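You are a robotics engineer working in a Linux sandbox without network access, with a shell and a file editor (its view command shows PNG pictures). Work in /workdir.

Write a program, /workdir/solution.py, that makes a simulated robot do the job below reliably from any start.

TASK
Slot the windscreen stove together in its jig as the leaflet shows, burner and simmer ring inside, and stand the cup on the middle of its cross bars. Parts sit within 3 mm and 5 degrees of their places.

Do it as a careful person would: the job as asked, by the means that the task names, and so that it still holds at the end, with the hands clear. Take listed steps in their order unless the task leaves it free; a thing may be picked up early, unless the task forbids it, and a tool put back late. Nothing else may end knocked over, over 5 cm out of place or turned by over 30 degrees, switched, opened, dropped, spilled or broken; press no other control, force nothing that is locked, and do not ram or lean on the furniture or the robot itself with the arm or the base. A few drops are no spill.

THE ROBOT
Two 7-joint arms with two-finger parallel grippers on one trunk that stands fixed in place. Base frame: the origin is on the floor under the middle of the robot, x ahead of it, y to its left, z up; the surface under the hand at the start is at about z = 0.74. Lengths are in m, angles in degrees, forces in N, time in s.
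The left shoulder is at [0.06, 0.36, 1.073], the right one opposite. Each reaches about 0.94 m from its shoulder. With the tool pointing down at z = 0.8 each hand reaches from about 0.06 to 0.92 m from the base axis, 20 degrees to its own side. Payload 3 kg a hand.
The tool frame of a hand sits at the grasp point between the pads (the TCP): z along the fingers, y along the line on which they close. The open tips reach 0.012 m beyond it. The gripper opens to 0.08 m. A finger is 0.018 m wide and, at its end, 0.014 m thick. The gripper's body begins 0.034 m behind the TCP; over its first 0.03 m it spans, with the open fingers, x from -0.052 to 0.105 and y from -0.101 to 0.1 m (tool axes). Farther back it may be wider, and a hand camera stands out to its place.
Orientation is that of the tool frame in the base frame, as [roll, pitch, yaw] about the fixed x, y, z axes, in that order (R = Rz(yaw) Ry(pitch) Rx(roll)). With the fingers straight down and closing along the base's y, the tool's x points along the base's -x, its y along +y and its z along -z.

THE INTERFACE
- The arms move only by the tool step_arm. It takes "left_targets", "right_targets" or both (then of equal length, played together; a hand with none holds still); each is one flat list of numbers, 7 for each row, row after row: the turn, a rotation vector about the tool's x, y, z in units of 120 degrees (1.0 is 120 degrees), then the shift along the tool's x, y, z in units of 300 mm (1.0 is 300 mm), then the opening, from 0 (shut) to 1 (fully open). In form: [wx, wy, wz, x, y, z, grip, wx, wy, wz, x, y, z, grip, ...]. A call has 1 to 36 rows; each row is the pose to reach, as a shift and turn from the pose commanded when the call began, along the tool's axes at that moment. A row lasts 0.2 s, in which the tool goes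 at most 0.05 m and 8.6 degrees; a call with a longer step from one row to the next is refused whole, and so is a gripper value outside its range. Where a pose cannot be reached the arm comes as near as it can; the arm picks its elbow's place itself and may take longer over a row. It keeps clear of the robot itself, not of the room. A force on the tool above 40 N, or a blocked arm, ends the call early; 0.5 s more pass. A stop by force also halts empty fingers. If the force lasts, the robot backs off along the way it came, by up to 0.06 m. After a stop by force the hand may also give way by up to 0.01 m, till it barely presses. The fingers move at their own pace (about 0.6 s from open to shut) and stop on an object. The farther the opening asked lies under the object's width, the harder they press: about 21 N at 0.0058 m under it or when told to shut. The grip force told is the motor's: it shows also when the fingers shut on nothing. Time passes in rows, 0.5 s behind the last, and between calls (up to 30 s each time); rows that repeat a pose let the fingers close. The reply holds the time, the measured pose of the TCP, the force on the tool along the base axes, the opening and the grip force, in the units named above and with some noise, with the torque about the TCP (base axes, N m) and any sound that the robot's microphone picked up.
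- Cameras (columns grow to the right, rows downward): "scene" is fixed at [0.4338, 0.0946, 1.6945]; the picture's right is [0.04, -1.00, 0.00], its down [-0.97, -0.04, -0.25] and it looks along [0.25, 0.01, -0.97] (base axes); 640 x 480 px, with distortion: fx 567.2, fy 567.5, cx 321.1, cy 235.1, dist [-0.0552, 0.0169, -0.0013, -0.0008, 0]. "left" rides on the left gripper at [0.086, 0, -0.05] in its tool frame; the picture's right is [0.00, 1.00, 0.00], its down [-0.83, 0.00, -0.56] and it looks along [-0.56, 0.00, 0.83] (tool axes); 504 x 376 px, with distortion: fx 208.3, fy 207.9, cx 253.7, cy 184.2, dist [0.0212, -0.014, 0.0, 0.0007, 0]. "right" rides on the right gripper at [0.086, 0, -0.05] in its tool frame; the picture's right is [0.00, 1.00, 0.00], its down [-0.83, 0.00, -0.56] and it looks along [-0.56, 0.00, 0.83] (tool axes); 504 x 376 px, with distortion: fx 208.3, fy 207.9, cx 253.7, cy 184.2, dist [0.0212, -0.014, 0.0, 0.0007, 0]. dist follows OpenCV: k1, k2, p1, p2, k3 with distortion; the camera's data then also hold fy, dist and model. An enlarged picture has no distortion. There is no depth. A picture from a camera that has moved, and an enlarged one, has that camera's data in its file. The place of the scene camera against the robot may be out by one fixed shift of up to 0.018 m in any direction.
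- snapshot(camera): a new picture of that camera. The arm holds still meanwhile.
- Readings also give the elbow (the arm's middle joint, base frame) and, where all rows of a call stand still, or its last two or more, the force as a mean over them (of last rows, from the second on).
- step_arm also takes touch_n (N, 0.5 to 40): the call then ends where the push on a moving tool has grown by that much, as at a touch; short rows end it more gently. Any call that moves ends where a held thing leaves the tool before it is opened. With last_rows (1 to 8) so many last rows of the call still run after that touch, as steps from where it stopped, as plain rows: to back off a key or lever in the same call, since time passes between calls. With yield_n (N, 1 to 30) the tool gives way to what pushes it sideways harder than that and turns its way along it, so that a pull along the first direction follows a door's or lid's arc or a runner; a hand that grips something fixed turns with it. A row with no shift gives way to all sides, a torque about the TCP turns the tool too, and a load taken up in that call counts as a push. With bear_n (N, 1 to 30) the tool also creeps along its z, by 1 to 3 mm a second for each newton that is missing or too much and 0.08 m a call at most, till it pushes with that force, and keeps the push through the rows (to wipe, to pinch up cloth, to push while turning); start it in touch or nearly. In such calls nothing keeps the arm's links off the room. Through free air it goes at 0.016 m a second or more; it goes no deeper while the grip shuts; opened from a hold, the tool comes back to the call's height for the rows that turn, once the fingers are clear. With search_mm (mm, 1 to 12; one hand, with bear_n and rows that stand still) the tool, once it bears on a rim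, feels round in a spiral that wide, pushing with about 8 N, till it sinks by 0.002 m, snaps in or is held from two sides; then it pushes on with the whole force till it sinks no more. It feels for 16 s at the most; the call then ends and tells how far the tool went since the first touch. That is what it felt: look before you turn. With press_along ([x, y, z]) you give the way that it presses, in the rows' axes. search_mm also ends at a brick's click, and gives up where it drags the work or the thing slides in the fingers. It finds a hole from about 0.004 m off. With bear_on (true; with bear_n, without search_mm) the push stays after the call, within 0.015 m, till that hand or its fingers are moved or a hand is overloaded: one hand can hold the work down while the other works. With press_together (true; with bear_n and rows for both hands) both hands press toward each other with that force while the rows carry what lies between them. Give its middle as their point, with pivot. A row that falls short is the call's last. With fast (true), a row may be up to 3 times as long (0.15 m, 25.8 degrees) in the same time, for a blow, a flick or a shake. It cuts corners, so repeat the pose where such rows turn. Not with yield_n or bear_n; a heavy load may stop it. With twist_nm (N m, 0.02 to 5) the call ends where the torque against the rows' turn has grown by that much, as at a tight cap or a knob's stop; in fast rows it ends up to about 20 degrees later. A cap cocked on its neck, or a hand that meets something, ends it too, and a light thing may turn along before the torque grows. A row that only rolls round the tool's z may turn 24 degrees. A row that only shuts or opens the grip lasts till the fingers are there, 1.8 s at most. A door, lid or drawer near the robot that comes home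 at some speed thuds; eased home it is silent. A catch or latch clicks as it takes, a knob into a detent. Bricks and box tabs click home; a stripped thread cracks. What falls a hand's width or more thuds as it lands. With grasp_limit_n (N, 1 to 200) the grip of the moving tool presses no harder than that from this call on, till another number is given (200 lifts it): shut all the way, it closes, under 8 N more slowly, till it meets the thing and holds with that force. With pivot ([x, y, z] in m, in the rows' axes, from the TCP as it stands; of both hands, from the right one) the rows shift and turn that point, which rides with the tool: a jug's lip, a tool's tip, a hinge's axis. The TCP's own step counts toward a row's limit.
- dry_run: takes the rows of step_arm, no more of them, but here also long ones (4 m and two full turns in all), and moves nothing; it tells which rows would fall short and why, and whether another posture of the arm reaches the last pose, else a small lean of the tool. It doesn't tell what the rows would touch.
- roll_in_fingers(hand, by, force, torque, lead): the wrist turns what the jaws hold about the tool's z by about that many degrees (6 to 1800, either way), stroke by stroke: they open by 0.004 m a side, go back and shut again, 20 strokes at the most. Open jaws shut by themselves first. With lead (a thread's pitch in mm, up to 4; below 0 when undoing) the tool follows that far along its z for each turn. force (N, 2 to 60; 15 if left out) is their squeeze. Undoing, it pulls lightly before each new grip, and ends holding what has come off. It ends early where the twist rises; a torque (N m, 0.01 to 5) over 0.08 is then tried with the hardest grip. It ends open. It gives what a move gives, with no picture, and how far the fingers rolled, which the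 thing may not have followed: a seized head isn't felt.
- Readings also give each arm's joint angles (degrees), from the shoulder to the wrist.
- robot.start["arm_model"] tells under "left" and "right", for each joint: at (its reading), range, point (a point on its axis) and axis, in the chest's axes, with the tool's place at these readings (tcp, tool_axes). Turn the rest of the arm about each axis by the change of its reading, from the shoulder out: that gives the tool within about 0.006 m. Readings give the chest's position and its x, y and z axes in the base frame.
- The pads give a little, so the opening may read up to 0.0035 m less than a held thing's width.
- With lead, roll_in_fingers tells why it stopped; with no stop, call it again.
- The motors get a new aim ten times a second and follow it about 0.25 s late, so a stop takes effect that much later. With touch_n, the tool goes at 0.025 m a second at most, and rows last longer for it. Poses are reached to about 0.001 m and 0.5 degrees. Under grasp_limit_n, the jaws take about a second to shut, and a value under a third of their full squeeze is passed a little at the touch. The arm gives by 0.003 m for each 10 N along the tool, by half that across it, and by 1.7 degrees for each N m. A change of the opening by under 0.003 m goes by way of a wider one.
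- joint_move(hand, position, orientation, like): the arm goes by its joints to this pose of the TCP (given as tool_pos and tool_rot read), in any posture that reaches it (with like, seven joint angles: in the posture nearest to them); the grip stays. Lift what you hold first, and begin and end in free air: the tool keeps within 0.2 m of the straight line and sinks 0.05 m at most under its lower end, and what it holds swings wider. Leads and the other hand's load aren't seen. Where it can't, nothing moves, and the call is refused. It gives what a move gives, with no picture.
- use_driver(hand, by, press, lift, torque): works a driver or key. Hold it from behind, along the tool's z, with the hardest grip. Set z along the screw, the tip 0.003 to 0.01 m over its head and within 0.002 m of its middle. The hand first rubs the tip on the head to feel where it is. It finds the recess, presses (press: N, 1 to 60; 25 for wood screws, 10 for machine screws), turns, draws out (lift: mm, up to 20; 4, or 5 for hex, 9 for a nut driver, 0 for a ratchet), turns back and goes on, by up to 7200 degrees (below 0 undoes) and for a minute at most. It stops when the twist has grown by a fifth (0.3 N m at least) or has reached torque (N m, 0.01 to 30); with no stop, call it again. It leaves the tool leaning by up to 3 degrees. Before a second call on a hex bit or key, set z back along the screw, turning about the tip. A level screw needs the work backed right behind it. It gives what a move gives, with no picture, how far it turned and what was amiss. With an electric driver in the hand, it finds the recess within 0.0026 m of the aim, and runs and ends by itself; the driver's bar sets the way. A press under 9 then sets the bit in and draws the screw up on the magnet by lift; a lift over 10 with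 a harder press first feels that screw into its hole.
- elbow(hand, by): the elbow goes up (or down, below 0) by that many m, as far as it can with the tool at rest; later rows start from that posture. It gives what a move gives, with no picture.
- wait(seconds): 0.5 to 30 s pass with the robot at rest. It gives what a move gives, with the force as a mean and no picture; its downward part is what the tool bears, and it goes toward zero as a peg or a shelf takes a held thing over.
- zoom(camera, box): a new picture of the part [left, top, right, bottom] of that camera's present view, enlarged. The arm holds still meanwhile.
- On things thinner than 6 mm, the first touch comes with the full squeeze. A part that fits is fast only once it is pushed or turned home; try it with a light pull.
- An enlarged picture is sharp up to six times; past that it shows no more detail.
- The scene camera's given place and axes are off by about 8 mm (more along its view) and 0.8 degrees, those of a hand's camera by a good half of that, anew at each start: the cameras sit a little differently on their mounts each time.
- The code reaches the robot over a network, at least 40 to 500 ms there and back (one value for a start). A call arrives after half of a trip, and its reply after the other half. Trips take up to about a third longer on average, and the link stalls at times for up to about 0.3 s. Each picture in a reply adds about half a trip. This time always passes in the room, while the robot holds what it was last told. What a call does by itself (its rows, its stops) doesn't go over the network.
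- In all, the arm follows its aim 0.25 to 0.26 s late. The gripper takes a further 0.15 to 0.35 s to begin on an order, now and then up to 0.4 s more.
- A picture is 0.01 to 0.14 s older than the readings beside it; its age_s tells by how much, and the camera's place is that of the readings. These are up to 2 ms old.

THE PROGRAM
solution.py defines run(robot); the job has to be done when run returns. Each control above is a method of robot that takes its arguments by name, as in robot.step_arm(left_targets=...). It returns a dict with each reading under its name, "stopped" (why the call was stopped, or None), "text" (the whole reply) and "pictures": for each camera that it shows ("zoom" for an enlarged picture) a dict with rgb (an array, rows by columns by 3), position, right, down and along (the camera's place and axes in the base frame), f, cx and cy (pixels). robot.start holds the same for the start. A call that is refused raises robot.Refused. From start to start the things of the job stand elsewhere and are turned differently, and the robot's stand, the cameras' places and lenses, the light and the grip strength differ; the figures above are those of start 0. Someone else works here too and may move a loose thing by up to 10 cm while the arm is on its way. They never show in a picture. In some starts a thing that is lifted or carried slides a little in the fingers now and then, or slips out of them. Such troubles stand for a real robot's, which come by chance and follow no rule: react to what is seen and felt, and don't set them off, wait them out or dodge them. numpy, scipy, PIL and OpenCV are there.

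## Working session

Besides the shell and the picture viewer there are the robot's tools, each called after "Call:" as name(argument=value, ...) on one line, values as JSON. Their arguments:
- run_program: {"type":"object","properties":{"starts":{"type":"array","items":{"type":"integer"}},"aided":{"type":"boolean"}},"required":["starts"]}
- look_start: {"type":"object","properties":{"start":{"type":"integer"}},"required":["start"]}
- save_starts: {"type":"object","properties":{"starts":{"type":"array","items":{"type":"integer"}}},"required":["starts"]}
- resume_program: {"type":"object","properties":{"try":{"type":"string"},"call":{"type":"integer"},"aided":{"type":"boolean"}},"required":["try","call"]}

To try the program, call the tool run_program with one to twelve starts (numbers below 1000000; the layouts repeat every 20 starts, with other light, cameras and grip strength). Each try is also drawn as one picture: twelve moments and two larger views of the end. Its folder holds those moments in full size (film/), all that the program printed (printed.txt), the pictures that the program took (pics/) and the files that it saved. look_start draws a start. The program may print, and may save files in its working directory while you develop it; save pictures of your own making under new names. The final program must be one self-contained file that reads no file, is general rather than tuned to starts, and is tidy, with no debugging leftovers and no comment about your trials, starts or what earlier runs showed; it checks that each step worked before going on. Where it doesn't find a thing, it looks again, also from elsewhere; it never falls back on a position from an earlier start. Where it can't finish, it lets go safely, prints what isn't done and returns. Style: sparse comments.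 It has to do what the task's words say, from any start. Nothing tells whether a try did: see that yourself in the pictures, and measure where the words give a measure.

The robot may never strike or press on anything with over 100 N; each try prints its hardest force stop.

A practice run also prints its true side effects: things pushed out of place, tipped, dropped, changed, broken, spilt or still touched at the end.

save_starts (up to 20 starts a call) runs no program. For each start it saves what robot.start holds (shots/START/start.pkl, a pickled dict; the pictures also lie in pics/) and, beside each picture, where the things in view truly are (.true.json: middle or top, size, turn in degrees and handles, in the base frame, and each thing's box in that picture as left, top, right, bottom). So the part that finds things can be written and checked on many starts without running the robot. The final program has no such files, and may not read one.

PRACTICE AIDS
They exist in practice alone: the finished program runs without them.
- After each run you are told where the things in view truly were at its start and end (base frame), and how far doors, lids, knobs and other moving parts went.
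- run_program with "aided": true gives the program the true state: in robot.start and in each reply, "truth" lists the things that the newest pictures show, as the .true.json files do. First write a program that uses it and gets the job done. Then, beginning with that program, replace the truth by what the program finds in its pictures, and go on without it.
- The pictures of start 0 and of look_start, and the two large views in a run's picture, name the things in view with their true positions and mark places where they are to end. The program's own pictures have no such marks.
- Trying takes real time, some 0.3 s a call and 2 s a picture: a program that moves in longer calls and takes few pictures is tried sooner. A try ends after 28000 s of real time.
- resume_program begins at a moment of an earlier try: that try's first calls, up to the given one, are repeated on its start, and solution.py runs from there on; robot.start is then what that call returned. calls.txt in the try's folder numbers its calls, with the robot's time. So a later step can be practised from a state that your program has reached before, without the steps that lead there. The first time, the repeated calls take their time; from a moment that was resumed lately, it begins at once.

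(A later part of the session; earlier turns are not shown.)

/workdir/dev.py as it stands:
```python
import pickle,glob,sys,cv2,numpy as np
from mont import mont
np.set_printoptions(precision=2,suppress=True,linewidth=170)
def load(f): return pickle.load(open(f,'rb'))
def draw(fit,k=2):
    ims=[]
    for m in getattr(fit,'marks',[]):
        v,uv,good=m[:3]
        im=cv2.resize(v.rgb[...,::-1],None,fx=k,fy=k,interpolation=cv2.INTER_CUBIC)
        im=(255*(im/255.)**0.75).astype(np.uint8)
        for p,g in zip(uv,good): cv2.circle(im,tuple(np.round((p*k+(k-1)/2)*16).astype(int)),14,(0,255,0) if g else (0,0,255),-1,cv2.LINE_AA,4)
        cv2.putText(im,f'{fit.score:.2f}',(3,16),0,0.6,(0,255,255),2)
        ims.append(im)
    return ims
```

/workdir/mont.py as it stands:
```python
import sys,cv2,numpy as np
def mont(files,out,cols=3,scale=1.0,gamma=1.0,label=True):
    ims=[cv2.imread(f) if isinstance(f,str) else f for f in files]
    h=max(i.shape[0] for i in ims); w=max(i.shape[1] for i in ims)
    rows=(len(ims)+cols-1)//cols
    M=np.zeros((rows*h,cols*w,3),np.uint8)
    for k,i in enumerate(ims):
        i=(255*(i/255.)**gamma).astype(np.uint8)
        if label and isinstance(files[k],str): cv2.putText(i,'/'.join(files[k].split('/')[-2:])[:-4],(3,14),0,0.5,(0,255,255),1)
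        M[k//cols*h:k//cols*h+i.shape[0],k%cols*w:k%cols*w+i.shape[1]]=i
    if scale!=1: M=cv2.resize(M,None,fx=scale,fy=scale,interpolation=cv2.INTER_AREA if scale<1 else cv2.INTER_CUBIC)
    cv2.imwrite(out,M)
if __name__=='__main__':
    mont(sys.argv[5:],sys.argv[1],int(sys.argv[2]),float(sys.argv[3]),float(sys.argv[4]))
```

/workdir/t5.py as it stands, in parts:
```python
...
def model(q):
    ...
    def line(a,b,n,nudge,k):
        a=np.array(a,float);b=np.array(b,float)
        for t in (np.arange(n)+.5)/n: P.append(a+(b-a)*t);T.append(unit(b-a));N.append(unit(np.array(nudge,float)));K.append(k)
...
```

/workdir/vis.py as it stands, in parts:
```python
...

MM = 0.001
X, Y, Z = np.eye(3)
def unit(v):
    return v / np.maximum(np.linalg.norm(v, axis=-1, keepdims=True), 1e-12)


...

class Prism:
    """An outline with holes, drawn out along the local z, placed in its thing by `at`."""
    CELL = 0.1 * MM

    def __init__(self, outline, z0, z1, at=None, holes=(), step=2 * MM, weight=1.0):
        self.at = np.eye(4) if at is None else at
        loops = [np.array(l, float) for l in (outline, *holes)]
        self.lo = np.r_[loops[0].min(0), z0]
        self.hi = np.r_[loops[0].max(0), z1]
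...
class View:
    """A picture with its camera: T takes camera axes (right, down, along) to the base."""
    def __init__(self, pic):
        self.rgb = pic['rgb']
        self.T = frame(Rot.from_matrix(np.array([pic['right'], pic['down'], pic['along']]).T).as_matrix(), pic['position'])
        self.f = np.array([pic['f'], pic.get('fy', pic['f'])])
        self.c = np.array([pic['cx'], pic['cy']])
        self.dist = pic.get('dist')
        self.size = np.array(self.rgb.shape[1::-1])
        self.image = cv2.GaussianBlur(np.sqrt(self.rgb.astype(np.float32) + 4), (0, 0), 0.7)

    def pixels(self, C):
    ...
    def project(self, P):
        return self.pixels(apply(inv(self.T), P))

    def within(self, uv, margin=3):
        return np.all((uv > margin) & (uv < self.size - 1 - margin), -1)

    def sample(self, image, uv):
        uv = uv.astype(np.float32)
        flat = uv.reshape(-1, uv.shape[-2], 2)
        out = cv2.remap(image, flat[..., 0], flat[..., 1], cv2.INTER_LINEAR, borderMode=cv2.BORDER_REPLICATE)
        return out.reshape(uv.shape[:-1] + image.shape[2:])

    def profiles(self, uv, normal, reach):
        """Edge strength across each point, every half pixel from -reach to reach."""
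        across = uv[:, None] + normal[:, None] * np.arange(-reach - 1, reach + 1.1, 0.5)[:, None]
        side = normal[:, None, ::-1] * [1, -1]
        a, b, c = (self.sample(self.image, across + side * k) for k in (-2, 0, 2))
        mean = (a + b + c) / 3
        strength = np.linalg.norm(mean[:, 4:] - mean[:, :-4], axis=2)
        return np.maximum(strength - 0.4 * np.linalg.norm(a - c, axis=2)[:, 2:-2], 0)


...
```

```bash
cd /workdir && cat > t11.py <<'EOF'
from vis import *
from dev import *
import json
def truth(i):
    T={}
    for f in glob.glob(f'shots/{i}/pics/*.true.json'):
        for t in json.load(open(f))['things']: T[t['name']]=t
    return T
if __name__=='__main__':
  ims=[]
  for i,c in ((0,'scene'),(2,'scene'),(3,'scene'),(9,'scene'),(0,'left'),(2,'left'),(11,'left'),(29,'left')):
    d=load(f'shots/{i}/start.pkl'); b=np.array(truth(i)['stove floor plate']['centre']); v=View(d['pictures'][c])
    A,B=np.meshgrid(np.arange(.55,-.55,-.0023),np.arange(.4,-.4,-.0023))
    P=np.stack([b[0]+B,b[1]+A,0*A+.74],-1); uv=v.project(P)
    im=(v.sample(v.rgb,uv)*v.within(uv)[...,None])[...,::-1].copy()
    for k in np.arange(-.5,.51,.1):
        x=int((.55-k)/.0023); y=int((.4-k)/.0023); col=(0,255,255) if abs(k)<.01 else (90,160,160)
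        cv2.line(im,(x,0),(x,400),col,1); cv2.line(im,(0,y),(600,y),col,1)
    ims.append(im)
  mont(ims,'tmp/a.png',4,1,0.8)
  # colour statistics
  import colorsys
  pts={'burner':[],'ring':[],'cup':[],'wood':[],'mat':[],'steel':[]}
  for i in range(40):
    d=load(f'shots/{i}/start.pkl'); T=truth(i); b=np.array(T['stove floor plate']['centre'])
    for c in('left','right'):
        v=View(d['pictures'][c]); hsv=cv2.cvtColor(v.rgb.astype(np.float32)/255,cv2.COLOR_RGB2HSV)
        def at(p):
            uv=v.project(np.array(p)); 
            if v.within(uv,4) and uv[1]<235: return hsv[int(uv[1])-1:int(uv[1])+2,int(uv[0])-1:int(uv[0])+2].reshape(-1,3)
        for k,p in(('wood',b+[-.1,-.03,-.008]),('wood',b+[-.04,.2,-.008]),('mat',b+[-.22,.0,-.02]),('mat',b+[-.2,-.3,-.02]),('steel',b+[0,0,-.005])):
            x=at(p)
            if x is not None: pts[k].append(np.median(x,0))
        for k,n in(('ring','brass simmer ring'),):
            if n in T:
                for o in([.018,0,.006],[-.018,0,.006],[0,.018,.006],[0,-.018,.006]):
                    x=at(np.array(T[n]['centre'])+o)
                    if x is not None: pts[k].append(x[np.argmax(x[:,1])])
        for k,n,z,r in(('burner','blue jet burner',0,.024),('cup','orange banded cup',.018,.03)):
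            if n in T:
                p=np.array(T[n]['centre']); x=at(p+[0,0,z]+r*unit((v.T[:3,3]-p)*[1,1,0]))
                if x is not None: pts[k].append(x[np.argmax(x[:,1])])
  for k,x in pts.items(): print(k,len(x)); print(np.percentile(np.array(x)*[1,100,100],[2,10,25,50,75,90,98],axis=0).T.round(0))
EOF
python3 t11.py
```

```text
burner 70
[[ 66. 219. 223. 224. 228. 232. 239.]
 [  8.  36.  58.  75.  83.  87.  90.]
 [  7.  11.  17.  21.  25.  32.  40.]]
ring 213
[[30. 37. 38. 39. 41. 42. 51.]
 [15. 64. 68. 70. 71. 75. 98.]
 [ 8. 24. 34. 41. 51. 67. 97.]]
cup 59
[[18. 21. 22. 23. 24. 26. 77.]
 [11. 43. 58. 75. 85. 88. 90.]
 [24. 31. 34. 40. 47. 52. 57.]]
wood 145
[[27. 30. 31. 33. 34. 36. 40.]
 [21. 32. 35. 39. 42. 44. 50.]
 [26. 37. 44. 53. 60. 66. 74.]]
mat 93
[[ 93. 111. 142. 160. 171. 183. 191.]
 [  7.   9.  10.  11.  13.  17.  21.]
 [ 28.  32.  36.  41.  45.  49.  54.]]
steel 78
[[  0.  20.  30. 190. 236. 270. 337.]
 [  1.   2.   3.   5.   8.  11.  13.]
 [ 26.  28.  30.  34.  40.  45.  49.]]
```

View /workdir/tmp/a.png

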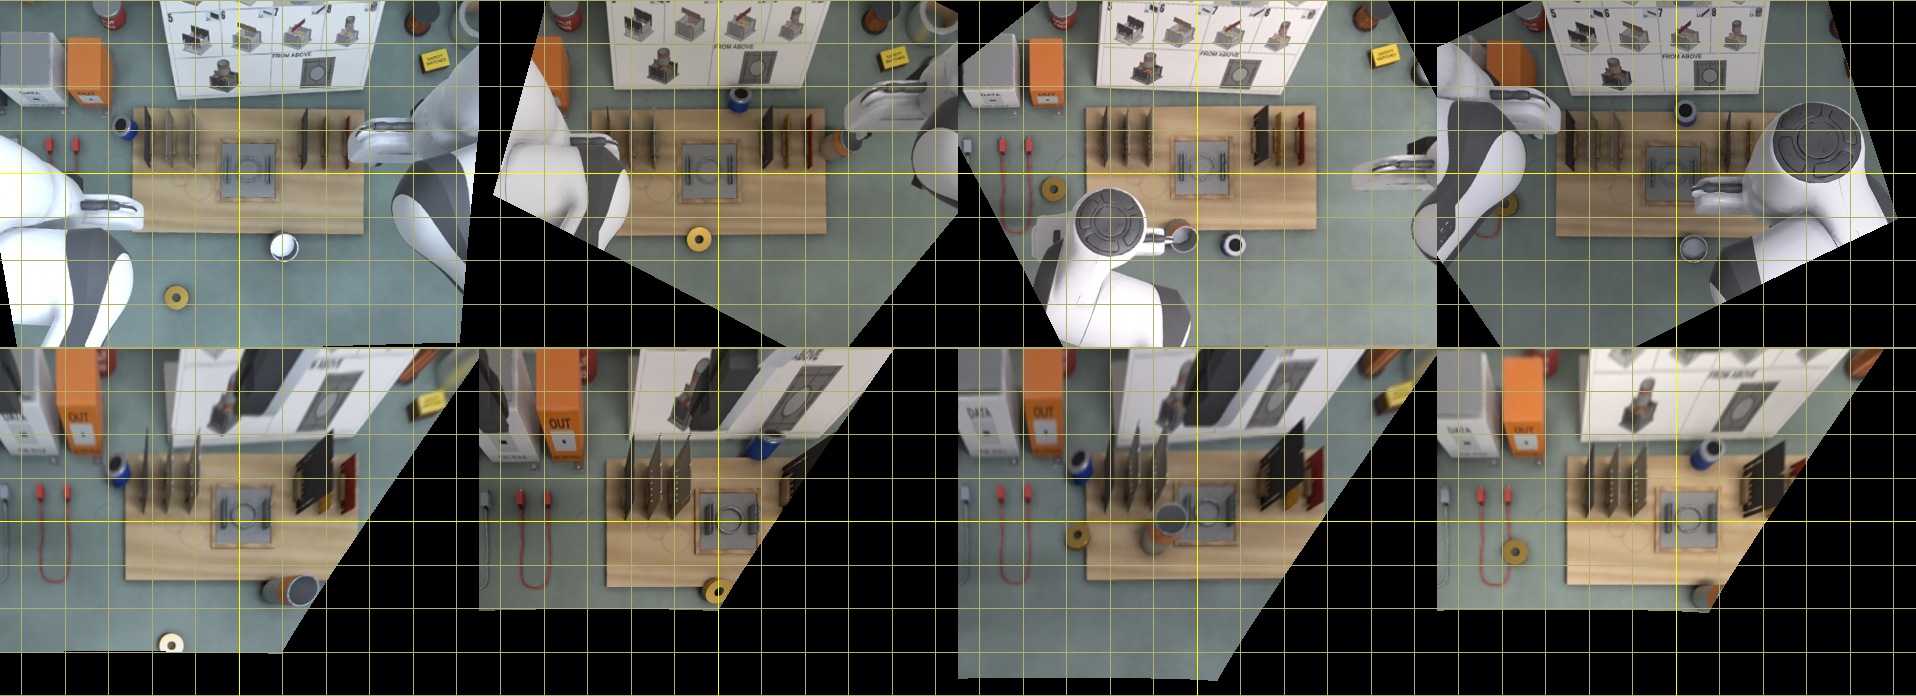

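```bash
cd /workdir && mkdir -p src && python3 - <<'EOF'
s=open('vis.py').read()
geo=s[s.index('MM = 0.001'):s.index('class Prism')]
open('src/a_geo.py','w').write('''"""Builds the windscreen stove in the leaflet's order and stands the cup on it.

Both hand cameras are first calibrated on the jig. Each part is then found by fitting its edges,
grasped clear of its neighbours, measured again in the fingers just above its place,
lowered by touch, and checked once it is let go.
"""
import itertools

import cv2
import numpy as np
from scipy.optimize import least_squares
from scipy.spatial.transform import Rotation as Rot

MM = 0.001
X, Y, Z = np.eye(3)
MM_DEG = np.array([MM] * 3 + [np.pi / 180] * 3)


class Trouble(Exception):
    """A step did not work."""


# ---------------------------------------------------------------- geometry

def unit(v):
    return v / np.maximum(np.linalg.norm(v, axis=-1, keepdims=True), 1e-12)


def frame(R=None, p=(0, 0, 0)):
    T = np.eye(4)
    if R is not None:
        T[:3, :3] = R
    T[:3, 3] = p
    return T


def turn(axis, degrees):
    return frame(Rot.from_rotvec(np.asarray(axis, float) * degrees, degrees=True).as_matrix())


def shift(x=0.0, y=0.0, z=0.0):
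    return frame(p=(x, y, z))


def twist(v):
    return frame(Rot.from_rotvec(v[3:]).as_matrix(), v[:3])


def untwist(T):
    return np.r_[T[:3, 3], Rot.from_matrix(T[:3, :3]).as_rotvec()]


def inv(T):
    return frame(T[:3, :3].T, -T[:3, :3].T @ T[:3, 3])


def apply(T, P):
    return np.asarray(P) @ T[:3, :3].T + T[:3, 3]


def swing(a, b):
    """The smallest turn that takes direction a to b."""
    axis = np.cross(a, b)
    if np.linalg.norm(axis) < 1e-9:
        return np.eye(4) if a @ b > 0 else turn(X, 180)
    return turn(unit(axis), between(a, b))


def between(a, b):
    return np.degrees(np.arctan2(np.linalg.norm(np.cross(a, b)), np.dot(a, b)))


def apart(A, B):
    """Distance and angle between two poses."""
    d = untwist(inv(A) @ B)
    return np.linalg.norm(d[:3]), np.degrees(np.linalg.norm(d[3:]))


def bearing(v):
    return np.degrees(np.arctan2(v[1], v[0]))


def circle(n):
    a = np.linspace(0, 2 * np.pi, n, endpoint=False)
    return np.c_[np.cos(a), np.sin(a), 0 * a]


''')
EOF
cat > src/b_models.py <<'EOF'
# ---------------------------------------------------------------- solids (sizes given in mm)

class Prism:
    """An outline with holes, drawn out along the z of the frame `at`."""

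    def __init__(self, outline, z0, z1, at=np.eye(4), holes=(), step=2.0, weight=1.0):
        loops = [np.array(loop, float) * MM for loop in (outline, *holes)]
        z0, z1 = z0 * MM, z1 * MM
        self.at, self.weight = at, weight
        self.lo, self.hi = np.r_[loops[0].min(0), z0], np.r_[loops[0].max(0), z1]
        self.cell = max(0.1 * MM, (self.hi - self.lo)[:2].max() / 1200)
        self.mask = np.zeros(np.ceil((self.hi - self.lo)[1::-1] / self.cell).astype(int) + 1, np.uint8)
        rows = []

        def edge(a, b, n1, n2):
            n = max(1, round(np.linalg.norm(b - a) / (step * MM)))
            rows.extend((a + (b - a) * (i + 0.5) / n, unit(b - a), n1, n2) for i in range(n))

        for k, loop in enumerate(loops):
            corners = np.round((loop - self.lo[:2]) / self.cell * 16).astype(np.int32)
            cv2.fillPoly(self.mask, [corners], int(k == 0), shift=4)
            ahead = np.roll(loop, -1, 0)
            sense = np.sign(np.sum(loop[:, 0] * ahead[:, 1] - loop[:, 1] * ahead[:, 0])) * (-1 if k else 1)
            d = unit(ahead - loop)
            out = np.c_[d[:, 1], -d[:, 0], np.zeros(len(d))] * sense
            for i, (a, b) in enumerate(zip(loop, ahead)):
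                edge(np.r_[a, z0], np.r_[b, z0], out[i], -Z)
                edge(np.r_[a, z1], np.r_[b, z1], out[i], Z)
                if out[i] @ out[i - 1] < 0.85:
                    edge(np.r_[a, z0], np.r_[a, z1], out[i], out[i - 1])
        rows = np.array(rows)
        self.points = apply(at, rows[:, 0])
        self.tangents, self.n1, self.n2 = (rows[:, i] @ at[:3, :3].T for i in (1, 2, 3))

    def edges(self, eye):
        """Points, tangents, outward directions and weights of the edges that face the eye."""
        ray = unit(eye - self.points)
        f1, f2 = np.sum(ray * self.n1, 1), np.sum(ray * self.n2, 1)
        ok = np.maximum(f1, f2) > 0
        w = np.where(np.minimum(f1, f2) < 0.02, 1.0, 0.4) * self.weight
        return self.points[ok], self.tangents[ok], unit(self.n1 + self.n2)[ok], w[ok]

    def inside(self, P):
        ij = np.round((P[..., :2] - self.lo[:2]) / self.cell).astype(int)
        ij = np.clip(ij, 0, np.array(self.mask.shape[::-1]) - 1)
        return self.mask[ij[..., 1], ij[..., 0]] > 0


class Tube:
    """A round solid about z. `rims` gives the weights of its circles: outer and inner, foot and top."""

    def __init__(self, r0, r1, z0, z1, rims=(1, 1, 1, 1)):
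        self.at, self.r0, self.r1 = np.eye(4), r0 * MM, r1 * MM
        self.lo, self.hi = np.array([-r1, -r1, z0]) * MM, np.array([r1, r1, z1]) * MM
        self.rims = list(zip(itertools.product(((self.r1, 1), (self.r0, -1)), ((z0 * MM, -Z), (z1 * MM, Z))), rims))
        self.points = np.concatenate([circle(48) * self.r1 + Z * z * MM
                                      for z in np.linspace(z0, z1, 2 + int((z1 - z0) / 8))])

    def edges(self, eye):
        out, rows = circle(72), []
        for ((r, sense), (z, end)), weight in self.rims:
            P = out * r + Z * z
            ray = unit(eye - P)
            ok = np.maximum(np.sum(ray * out, 1) * sense, ray @ end) > 0
            rows.append((P[ok], np.cross(Z, out)[ok], unit(out * sense + end)[ok], np.full(ok.sum(), weight * (r > 0))))
        far = np.hypot(*eye[:2])
        z = np.arange(self.lo[2] + MM, self.hi[2], 2 * MM)
        for side in (-1, 1) if far > self.r1 * 1.05 else ():
            a = np.arctan2(eye[1], eye[0]) + side * np.arccos(self.r1 / far)
            n = np.tile([np.cos(a), np.sin(a), 0], (len(z), 1))
            rows.append((n * self.r1 + z[:, None] * Z, 0 * n + Z, n, np.ones(len(z))))
        return tuple(np.concatenate(column) for column in zip(*rows))

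    def inside(self, P):
        r = np.hypot(P[..., 0], P[..., 1])
        return (r >= self.r0) & (r <= self.r1)


class Box:
    """A plain block that only hides things or is in the way."""

    def __init__(self, x0, x1, y0, y1, z0, z1, at=np.eye(4)):
        self.at = at
        self.lo = np.array([min(x0, x1), min(y0, y1), min(z0, z1)]) * MM
        self.hi = np.array([max(x0, x1), max(y0, y1), max(z0, z1)]) * MM
        self.corners = apply(at, list(itertools.product(*zip(self.lo, self.hi))))

    def inside(self, P):
        return np.ones(P.shape[:-1], bool)

    def distance(self, P):
        d = np.abs(apply(inv(self.at), P) - (self.lo + self.hi) / 2) - (self.hi - self.lo) / 2
        return np.linalg.norm(np.maximum(d, 0), axis=-1) + np.minimum(d.max(-1), 0)


def block(x0, x1, y0, y1, z0, z1, **options):
    return Prism([(x0, y0), (x1, y0), (x1, y1), (x0, y1)], z0, z1, **options)


def unhidden(P, eye, things):
    """Which of the points the eye sees past the (solids, pose) pairs."""
    free = np.ones(len(P), bool)
    for solids, T in things:
        for solid in solids:
            back = inv(T @ solid.at)
            a = apply(back, P)
            d = apply(back, eye) - a
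            d[np.abs(d) < 1e-9] = 1e-9
            t0, t1 = (solid.lo - a) / d, (solid.hi - a) / d
            near, far = np.maximum(np.minimum(t0, t1).max(1), 0), np.minimum(np.maximum(t0, t1).min(1), 1)
            hit = free & (near < far)
            if hit.any():
                t = near[hit, None] + (far - near)[hit, None] * np.linspace(0.01, 0.99, 20)
                free[hit] = ~solid.inside(a[hit, None] + d[hit, None] * t[..., None]).any(1)
    return free


# ---------------------------------------------------------------- the kit
# The board's frame is at the middle of its top, x away from the robot.

BOARD_Z, BOARD_THICK = 0.752, 12 * MM
FLOOR_TOP, SPAN = 2.7, 46.0
RACK_X, RACKS = 60, ((120, 12), (170, 12), (220, 12), (-120, 12), (-170, 8), (-220, 8))

BOARD = Box(-140, 140, -260, 260, -12, 0)
TABLE = Box(-900, 900, -1500, 1500, -100, -12)
LEAFLET = Box(0, 340, -280, 280, -80, 0, at=shift(162 * MM, 0, -BOARD_THICK) @ turn(Y, -55))
BACK_ROW = [Box(135, 400, 300, 1200, -12, 85), Box(190, 400, -350, -900, -12, 60)]
RACK_BLOCKS = [block(RACK_X - 28, RACK_X + 28, y + s * 1.3, y + s * 8, 0, h, step=4)
               for y, h in RACKS for s in (-1, 1)]
JIG = [solid for s in (-1, 1) for solid in (block(-70.3, 70.3, s * 61.35, s * 70.3, 0, 3.85, weight=0.6),
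                                            block(s * 61.35, s * 70.3, -60.2, 60.2, 0, 3.85, weight=0.6))]
RAIL = np.array([(1.2, FLOOR_TOP), (4.15, FLOOR_TOP), (4.15, 16.85), (2.63, 16.85), (1.2, 14.3)])
FLOOR = [block(-59.8, 59.8, -59.8, 59.8, 0, FLOOR_TOP), Tube(25.7, 27.7, FLOOR_TOP, 5.9, rims=(0, 0.5, 0, 0.7))] + [
    Prism(RAIL * [side, 1] + [y, 0], -30, 30, at=frame(np.array([Y, Z, X]).T))
    for y in (-SPAN, SPAN) for side in (-1, 1)]


def sheet(height, lower, upper, holes_at=None):
    """A 114 mm plate along x with chamfered slots (x, depth) from below and from above."""
    def side(slots):
        points = [(-57, 1.5), (-55.5, 0)]
        for x, depth in slots:
            points += [(x - 4.1, 0), (x - 1.6, 2.5), (x - 1.6, depth), (x + 1.6, depth), (x + 1.6, 2.5), (x + 4.1, 0)]
        return np.array(points + [(55.5, 0), (57, 1.5)])

    outline = np.r_[side(lower), (side(upper) * [1, -1] + [0, height])[::-1]]
    holes = [circle(12)[:, :2] * 3.5 + [x, holes_at] for x in range(-30, 31, 12) if holes_at]
    return [Prism(outline, -1, 1, at=turn(X, 90), holes=holes)]


class Part:
    """A piece of the kit. Its frame is at the middle of its foot, z up when built in."""

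    def __init__(self, name, solids, height, goal):
        self.name, self.solids, self.height = name, solids, height * MM
        self.goal = goal
        self.points = np.concatenate([solid.points for solid in solids])
        self.middle = Z * self.height / 2
        self.pose, self.placed = None, False

    @property
    def centre(self):
        return apply(self.pose, self.middle)


class Plate(Part):
    width, reach = 2 * MM, 66 * MM

    def __init__(self, name, solids, height, goal, rack, sinks, depth, colour=None):
        super().__init__(name, solids, height, goal)
        self.rack = shift(RACK_X * MM, RACKS[rack][0] * MM)
        self.sinks, self.depth, self.colour = sinks * MM, depth * MM, colour


class Round(Part):

    def __init__(self, name, solids, height, goal, radius, sinks, depth, colour, paint):
        super().__init__(name, solids, height, goal)
        self.width, self.reach = 2 * radius * MM, np.hypot(radius, height / 2) * MM
        self.sinks, self.depth, self.colour = sinks * MM, depth * MM, colour
        self.paint = np.concatenate([(circle(36) * r + Z * z) * MM for r, z, _ in paint])
        self.paint_normals = np.concatenate([circle(36) * (up == 0) + Z * up for _, _, up in paint])


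def make_kit():
    """The parts in the leaflet's order, with their places on the floor plate."""
    def place(x, y, z, yaw=0):
        return shift(x * MM, y * MM, (FLOOR_TOP + z) * MM) @ turn(Z, yaw)

    slots, notches = [(-SPAN, 32.3), (SPAN, 32.3)], [(-SPAN, 6), (SPAN, 6)]
    side_wall = sheet(64, [], [slots[0], (0, 6), slots[1]], holes_at=24)
    end_wall = sheet(64, slots, [(0, 6)], holes_at=13)
    burner = [Tube(0, 24, 0, 26, rims=(0.6, 0, 0, 0)), Tube(0, 24.3, 26, 27, rims=(0.3, 0.3, 0, 0)),
              Tube(0, 23.6, 27, 29.6, rims=(0, 0.7, 0, 0)), Tube(0, 15, 29.6, 30, rims=(0, 2, 0, 0))]
    ring = [Tube(25, 27, 0, 11, rims=(1, 0.7, 0.5, 0)), Tube(10.1, 26.3, 10, 12, rims=(0, 0.3, 0.4, 2))]
    cup = [Tube(27.5, 29.5, 0, 62, rims=(0.7, 1, 0, 1)), Tube(0, 27.5, 0, 2, rims=(0, 0, 0, 0)),
           Tube(29.5, 30, 42.8, 55.5, rims=(1, 1, 0, 0))]
    ring_paint = ([(r, 12.3, 1) for r in (13, 18, 22, 25)] + [(27.3, z, 0) for z in (3, 8)]
                  + [(r, 9.7, -1) for r in (13, 18, 22)])
    return [
        Round('burner', burner, 30, place(0, 0, 0), 24, 3.5, 14, 'blue', [(24.4, z, 0) for z in range(3, 25, 4)]),
        Round('simmer ring', ring, 12, place(0, 0, 20), 27, 10, 9.5, 'brass', ring_paint),
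        Plate('first side wall', side_wall, 64, place(0, -SPAN, 0), 0, 14.5, 18),
        Plate('second side wall', side_wall, 64, place(0, SPAN, 0), 1, 14.5, 18),
        Plate('first end wall', end_wall, 64, place(SPAN, 0, 0, 90), 2, 64, 18),
        Plate('second end wall', end_wall, 64, place(-SPAN, 0, 0, 90), 3, 64, 18),
        Plate('brass cross bar', sheet(24, notches, [(0, 12)]), 24, place(0, 0, 52, 90), 4, 12, 13, 'brass'),
        Plate('red cross bar', sheet(24, [notches[0], (0, 12), notches[1]], []), 24, place(0, 0, 52), 5, 24, 13, 'red'),
        Round('cup', cup, 62, place(0, 0, 76), 30, 0, 22, 'orange', [(30.3, z, 0) for z in (45, 48, 51, 54)]),
    ]


EOF
cat > src/c_vision.py <<'EOF'
# ---------------------------------------------------------------- vision

# Hue from and to, saturation from and to, least value.
COLOURS = {'blue': (205, 255, 0.45, 1, 0.05), 'brass': (34, 56, 0.58, 1, 0.08), 'orange': (13, 31, 0.62, 1, 0.12),
           'red': (340, 372, 0.5, 1, 0.08), 'wood': (22, 46, 0.2, 0.58, 0.12)}


class View:
    """A picture whose camera, with axes right, down and along, stands at T."""

    def __init__(self, picture, T=None):
        axes = np.array([picture['right'], picture['down'], picture['along']]).T
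        self.T = frame(Rot.from_matrix(axes).as_matrix(), picture['position']) if T is None else T
        self.rgb, self.dist = picture['rgb'], picture.get('dist')
        self.f = np.array([picture['f'], picture.get('fy', picture['f'])])
        self.c = np.array([picture['cx'], picture['cy']])
        self.size = np.array(self.rgb.shape[1::-1])
        self.image = cv2.GaussianBlur(np.sqrt(self.rgb.astype(np.float32) + 4), (0, 0), 0.7)
        self.hsv = cv2.cvtColor(np.maximum(self.image ** 2 - 4, 0) / 255, cv2.COLOR_RGB2HSV)

    @property
    def eye(self):
        return self.T[:3, 3]

    def bend(self, xy):
        if self.dist is None:
            return xy
        k1, k2, p1, p2, k3 = self.dist
        x, y = xy[..., 0], xy[..., 1]
        r2 = np.minimum(x * x + y * y, 3)
        g = 1 + r2 * (k1 + r2 * (k2 + r2 * k3))
        return np.stack([x * g + 2 * p1 * x * y + p2 * (r2 + 2 * x * x),
                         y * g + 2 * p2 * x * y + p1 * (r2 + 2 * y * y)], -1)

    def project(self, P):
        C = apply(inv(self.T), P)
        return self.bend(C[..., :2] / np.maximum(C[..., 2:], 1e-4)) * self.f + self.c

    def on_plane(self, uv, z):
        """Where the ray through a pixel meets the level z."""
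        xy = seen = (np.asarray(uv, float) - self.c) / self.f
        for _ in range(4):
            xy = xy + seen - self.bend(xy)
        ray = self.T[:3, :3] @ np.r_[xy, 1]
        return self.eye + ray * (z - self.eye[2]) / min(ray[2], -1e-3)

    def within(self, uv, margin=3):
        return np.all((uv > margin) & (uv < self.size - 1 - margin), -1)

    def sees(self, P, things=()):
        ok = self.within(self.project(P)) & ((P - self.eye) @ self.T[:3, 2] > 0.02)
        ok[ok] = unhidden(P[ok], self.eye, things)
        return ok

    def mask(self, colour):
        h0, h1, s0, s1, v0 = COLOURS[colour]
        h, s, v = np.moveaxis(self.hsv, 2, 0)
        return (((h - h0) % 360 <= h1 - h0) & (s >= s0) & (s <= s1) & (v >= v0)).astype(np.uint8)

    def blobs(self, colour):
        """Middle, area in pixels and outline box of each patch of a colour."""
        mask = self.mask(colour)
        if self.dist is None:
            mask = cv2.morphologyEx(mask, cv2.MORPH_OPEN, np.ones((5, 5), np.uint8))
        _, _, stats, middles = cv2.connectedComponentsWithStats(mask)
        return [(m, s[4], s[:4]) for m, s in zip(middles[1:], stats[1:]) if s[4] >= 8]

    def profiles(self, uv, normal, reach):
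        """Edge strength across each point, every half pixel from -reach to reach."""
        across = uv[:, None] + normal[:, None] * np.arange(-reach - 1, reach + 1.1, 0.5)[:, None]
        side = normal[:, None, ::-1] * [1, -1]
        a, b, c = (sample(self.image, across + side * k) for k in (-2, 0, 2))
        mean = (a + b + c) / 3
        strength = np.linalg.norm(mean[:, 4:] - mean[:, :-4], axis=2)
        return np.maximum(strength - 0.4 * np.linalg.norm(a - c, axis=2)[:, 2:-2], 0)


def sample(image, uv):
    uv = np.clip(uv, -10, 2000).astype(np.float32)
    return cv2.remap(image, uv[..., 0], uv[..., 1], cv2.INTER_LINEAR, borderMode=cv2.BORDER_REPLICATE)


class Fit:
    """The pose that best lays a model's edges on those in the views.

    It is sought near `start`, by shifts and turns in the frame `about` of spread `sigma`
    (mm and degrees). `others` are (solids, pose) pairs that may hide the model.
    `score` is the share of the visible edges that were found.
    """
    FULL, FAINT = 0.9, 0.2

    def __init__(self, views, solids, start, sigma, about=None, others=()):
        self.views, self.solids, self.others = views, solids, list(others)
        self.about = start if about is None else about
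        self.rest = inv(self.about) @ start
        self.sigma = np.array(sigma) * MM_DEG
        self.x, self.information, self.score = np.zeros(6), np.eye(6), 0.0
        for width in (1.0, 0.25):
            if not self.choose_points():
                return
            self.anneal(width)
        if self.choose_points():
            for reach in (3, 2, 1.5, 1.5):
                self.refine(reach)

    @property
    def T(self):
        return self.pose(self.x)

    @property
    def covariance(self):
        return np.linalg.inv(self.information) * np.outer(self.sigma, self.sigma)

    def pose(self, x):
        return self.about @ twist(x * self.sigma) @ self.rest

    def choose_points(self):
        T, self.points = self.T, []
        for view in self.views:
            eye = apply(inv(T), view.eye)
            P, D, N, W = (np.concatenate(column) for column in zip(*(s.edges(eye) for s in self.solids)))
            ok = W > 0
            ok[ok] = view.sees(apply(T, (P + N * 0.2 * MM)[ok]), [(self.solids, T)] + self.others)
            # Edges seen end-on crowd their points into a few pixels.
            W = W * np.minimum(1, 1.5 * np.linalg.norm(np.cross(D, unit(P - eye)), axis=1))
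            if ok.any():
                self.points.append((view, P[ok], D[ok], W[ok]))
        return sum(len(p[1]) for p in self.points) >= 20

    def linearise(self):
        T = self.T
        moved = [self.pose(self.x + e * 1e-3) for e in np.eye(6)]
        for view, P, D, W in self.points:
            uv = view.project(apply(T, P))
            normal = unit(view.project(apply(T, P + D * 1e-4)) - uv)[:, ::-1] * [1, -1]
            J = np.stack([np.sum((view.project(apply(M, P)) - uv) * normal, 1) * 1e3 for M in moved], 1)
            yield view, uv, normal, J, W * view.within(uv)

    def anneal(self, width):
        """A population search over the whole spread, on edge profiles that get ever sharper."""
        terms = list(self.linearise())
        J, W = (np.concatenate([term[i] for term in terms]) for i in (3, 4))
        typical = np.sqrt(np.mean(np.sum(J * J, 1))) * width
        reach = int(np.clip(3.5 * typical, 6, 110))
        G = np.concatenate([view.profiles(uv, normal, reach) for view, uv, normal, _, _ in terms])
        G = np.minimum(G / self.FULL, 1)
        G -= 0.7 * cv2.blur(G, (41, 1))
        rng = np.random.default_rng(0)
        some = rng.permutation(len(J))[:500]
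        J, G = J[some].astype(np.float32), (G[some] * W[some, None]).astype(np.float32)
        rows, metric = np.arange(len(J)) * G.shape[1], J.T @ J / len(J)
        pool = np.r_[np.zeros((1, 6)), rng.normal(size=(2500, 6)) * width * rng.choice([0.3, 1, 1.4], (2500, 1))]
        for blur in np.geomspace(max(typical / 5, 1.0), 0.5, 9):
            soft = cv2.GaussianBlur(G, (0, 0), 2 * blur, sigmaY=0.01)
            soft[:, [0, -1]] = 0
            index = np.clip((pool.astype(np.float32) @ J.T + reach) * 2 + 0.5, 0, G.shape[1] - 1).astype(np.int32)
            value = soft.ravel()[index + rows].sum(1) * np.exp(-0.006 * np.sum((pool + self.x) ** 2, 1))
            best = pool[np.argsort(-value)[:40]]
            step = np.linalg.cholesky(np.linalg.inv(metric / (0.7 * blur) ** 2 + np.eye(6) / (0.5 * width) ** 2))
            jumps = rng.normal(size=(1200, 6)) @ step.T * rng.choice([0.4, 1, 2], (1200, 1))
            pool = np.r_[best, np.zeros((1, 6)), np.repeat(best, 30, 0) + jumps]
        self.x = self.x + best[0]

    def refine(self, reach):
        H, g, found, total = np.eye(6), -self.x, 0.0, 1e-9
        offsets = np.arange(-4, 4.1, 0.5)
        for view, uv, normal, J, W in self.linearise():
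            G = view.profiles(uv, normal, 4)
            peaks = G[:, 1:-1] * (G[:, 1:-1] >= G[:, :-2]) * (G[:, 1:-1] > G[:, 2:])
            i = 1 + np.argmax(np.minimum(peaks, self.FULL) * np.exp(-(offsets[1:-1] / reach) ** 2), 1)
            k = np.arange(len(i))
            a, b, c, strength = G[k, i - 1], G[k, i], G[k, i + 1], peaks[k, i - 1]
            d = offsets[i] + 0.5 * np.clip(0.5 * (a - c) / np.minimum(a - 2 * b + c, -1e-6), -0.5, 0.5)
            w = 0.4 * W * np.minimum(strength / self.FULL, 1) * (strength > self.FAINT) / (1 + (3 * d / reach) ** 2)
            H, g = H + J.T @ (J * w[:, None]), g + J.T @ (w * d)
            found += np.sum(W * (np.abs(d) < 1.3) * (strength > self.FAINT))
            total += W.sum()
        self.x = self.x + np.linalg.solve(H, g)
        self.information, self.score = H, found / total


def match_board(views):
    """The board's rough pose from its wood and the grey floor plate in it, and how well it matches."""
    cell = 4 * MM
    xs, ys = np.arange(0.1, 1.2, cell), np.arange(-0.8, 0.8, cell)
    grid = np.stack(np.meshgrid(xs, ys, [BOARD_Z], indexing='ij'), -1)[:, :, 0]
    wood, count = np.zeros(grid.shape[:2]), np.zeros(grid.shape[:2])
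    for view in views:
        uv = view.project(grid)
        seen = view.within(uv)
        wood += seen * (2 * sample(view.mask('wood').astype(np.float32), uv) - 0.7)
        count += seen
    wood = (wood / np.maximum(count, 1)).astype(np.float32)
    span = np.arange(-85, 86) * cell
    best = (-np.inf, None)
    for yaw in sorted(range(-45, 46, 3), key=abs):
        x, y = np.moveaxis(np.stack(np.meshgrid(span, span, indexing='ij'), -1) @ turn(Z, yaw)[:2, :2], 2, 0)
        on = (abs(x) < 0.14) & (abs(y) < 0.26)
        around = (abs(x) < 0.17) & (abs(y) < 0.29) & ~on
        plate = np.maximum(abs(x), abs(y)) < 0.06
        template = on * ~((x > 0) & (abs(y) > 0.1)) - 1.5 * around - 4.0 * plate
        score = cv2.filter2D(wood, -1, template.astype(np.float32), borderType=cv2.BORDER_CONSTANT)
        i, j = np.unravel_index(score.argmax(), score.shape)
        if score[i, j] > best[0]:
            best = (score[i, j], shift(xs[i], ys[j], BOARD_Z) @ turn(Z, yaw))
    return best[1], best[0] / 9000


def painted(part, T, view, others=()):
    """Pixels at which a round part at T shows its colour, and the area that each stands for."""
    P = apply(T, part.paint)
    facing = np.sum((part.paint_normals @ T[:3, :3].T) * unit(view.eye - P), 1)
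    ok = facing > 0.1
    ok[ok] = view.sees(P[ok], [(part.solids, T), *others])
    return view.project(P[ok]), facing[ok] * np.hypot(*part.paint[ok, :2].T)


def paint_match(part, T, views, others=()):
    """The share of the colour expected of a round part at T that is there; None if none could show."""
    found = total = 0.0
    for view in views:
        uv, area = painted(part, T, view, others)
        if len(uv) > 8:
            found += sample(view.mask(part.colour).astype(np.float32), uv[None])[0] @ area
            total += area.sum()
    return found / total if total else None


EOF
cat > build.sh <<'EOF'
#!/bin/bash
cd /workdir
cat src/[a-z]_*.py > core.py
if [ "$1" = dev ]; then cat core.py shim.py > solution.py; else cp core.py solution.py; fi
EOF
chmod +x build.sh; ./build.sh
cat > t12.py <<'EOF'
from core import *
from dev import *
from t11 import truth
import time
t0=time.time()
for i in range(40):
    d=load(f'shots/{i}/start.pkl'); b=np.array(truth(i)['stove floor plate']['centre']); o=[]
    for cs in(('left','right','scene'),('left','right')):
        T,s=match_board([View(d['pictures'][c]) for c in cs]); o.append(f'{((T[:3,3]-b)*1000)[:2].round(0)} {bearing(T[:3,0]):.0f} {s:.2f}')
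    print(i,*o,sep=' | ',end='\n' if i%2 else '   ##  ')
print(time.time()-t0)
EOF
python3 t12.py
```

```text
0 | [ 5. -2.] 0 1.20 | [1. 2.] 0 1.30   ##  1 | [-5. -2.] 0 0.95 | [ 3. -2.] 0 1.14
2 | [-3. -8.] 0 1.04 | [ 1. -8.] 3 1.11   ##  3 | [ 1. -4.] 0 1.06 | [-3.  0.] 0 1.24
4 | [1. 6.] 0 0.94 | [-3.  6.] 0 1.15   ##  5 | [-1.  0.] 0 1.11 | [-1.  0.] 0 1.13
6 | [3. 4.] 0 1.01 | [-1.  0.] 0 1.18   ##  7 | [-1. -4.] 0 0.91 | [-1. -4.] 0 1.22
8 | [-1.  8.] -3 0.80 | [3. 8.] 0 1.03   ##  9 | [3. 4.] 0 1.08 | [3. 0.] 0 1.24
10 | [ 3. -4.] 0 0.98 | [ -1. -12.] 0 1.05   ##  11 | [ 1. -2.] 0 0.95 | [ 5. -2.] 0 1.18
12 | [-1.  2.] 0 1.12 | [-1.  2.] 0 1.20   ##  13 | [-1. -2.] 0 1.00 | [-5. -2.] 0 1.17
14 | [-1.  0.] 0 0.84 | [-5. -4.] 0 1.09   ##  15 | [-1.  4.] 0 0.87 | [-5.  0.] 0 1.10
16 | [-5. -2.] 0 0.99 | [-5. -2.] 0 1.15   ##  17 | [15.  4.] 0 0.98 | [3. 0.] 0 1.07
18 | [-5. 18.] 0 1.01 | [-1. -2.] 0 1.01   ##  19 | [ 1. -2.] 0 0.80 | [-3. -2.] 0 1.08
20 | [5. 2.] 0 1.02 | [ 1. -2.] 0 1.20   ##  21 | [-5. -2.] 0 0.98 | [-9. -2.] 0 1.21
22 | [ 1. -4.] 0 1.02 | [1. 4.] 0 1.13   ##  23 | [-3.  8.] 0 1.03 | [-3.  4.] 0 1.21
24 | [-3. -2.] 0 0.88 | [-3. -2.] 0 1.23   ##  25 | [-5.  4.] 0 0.85 | [-5.  0.] 0 1.22
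26 | [3. 0.] 0 1.03 | [-1. -4.] 0 1.23   ##  27 | [ 3. -8.] 0 1.08 | [-1. -8.] 0 1.10
28 | [-1.  0.] 0 1.05 | [-1.  0.] 0 1.19   ##  29 | [3. 0.] 0 1.08 | [ 3. -4.] 0 1.07
30 | [-1.  0.] 0 0.84 | [-5.  0.] 0 1.11   ##  31 | [-3.  2.] 0 1.15 | [-3.  2.] 0 1.19
32 | [3. 2.] 0 1.14 | [7. 2.] 0 1.16   ##  33 | [-1. -6.] 0 0.98 | [-1. -6.] 0 1.14
34 | [-1. -4.] 0 0.99 | [-5. -4.] 0 1.16   ##  35 | [-1. -4.] 0 0.98 | [-1. -4.] 0 1.12
36 | [3. 2.] 0 0.90 | [-1.  2.] 0 1.13   ##  37 | [ 3. -4.] 0 1.11 | [ 3. -4.] 0 1.22
38 | [-5. -2.] 0 0.93 | [-9. -6.] 0 1.09   ##  39 | [-3.  2.] 0 1.13 | [-3. -2.] 0 1.17
15.329464197158813
```

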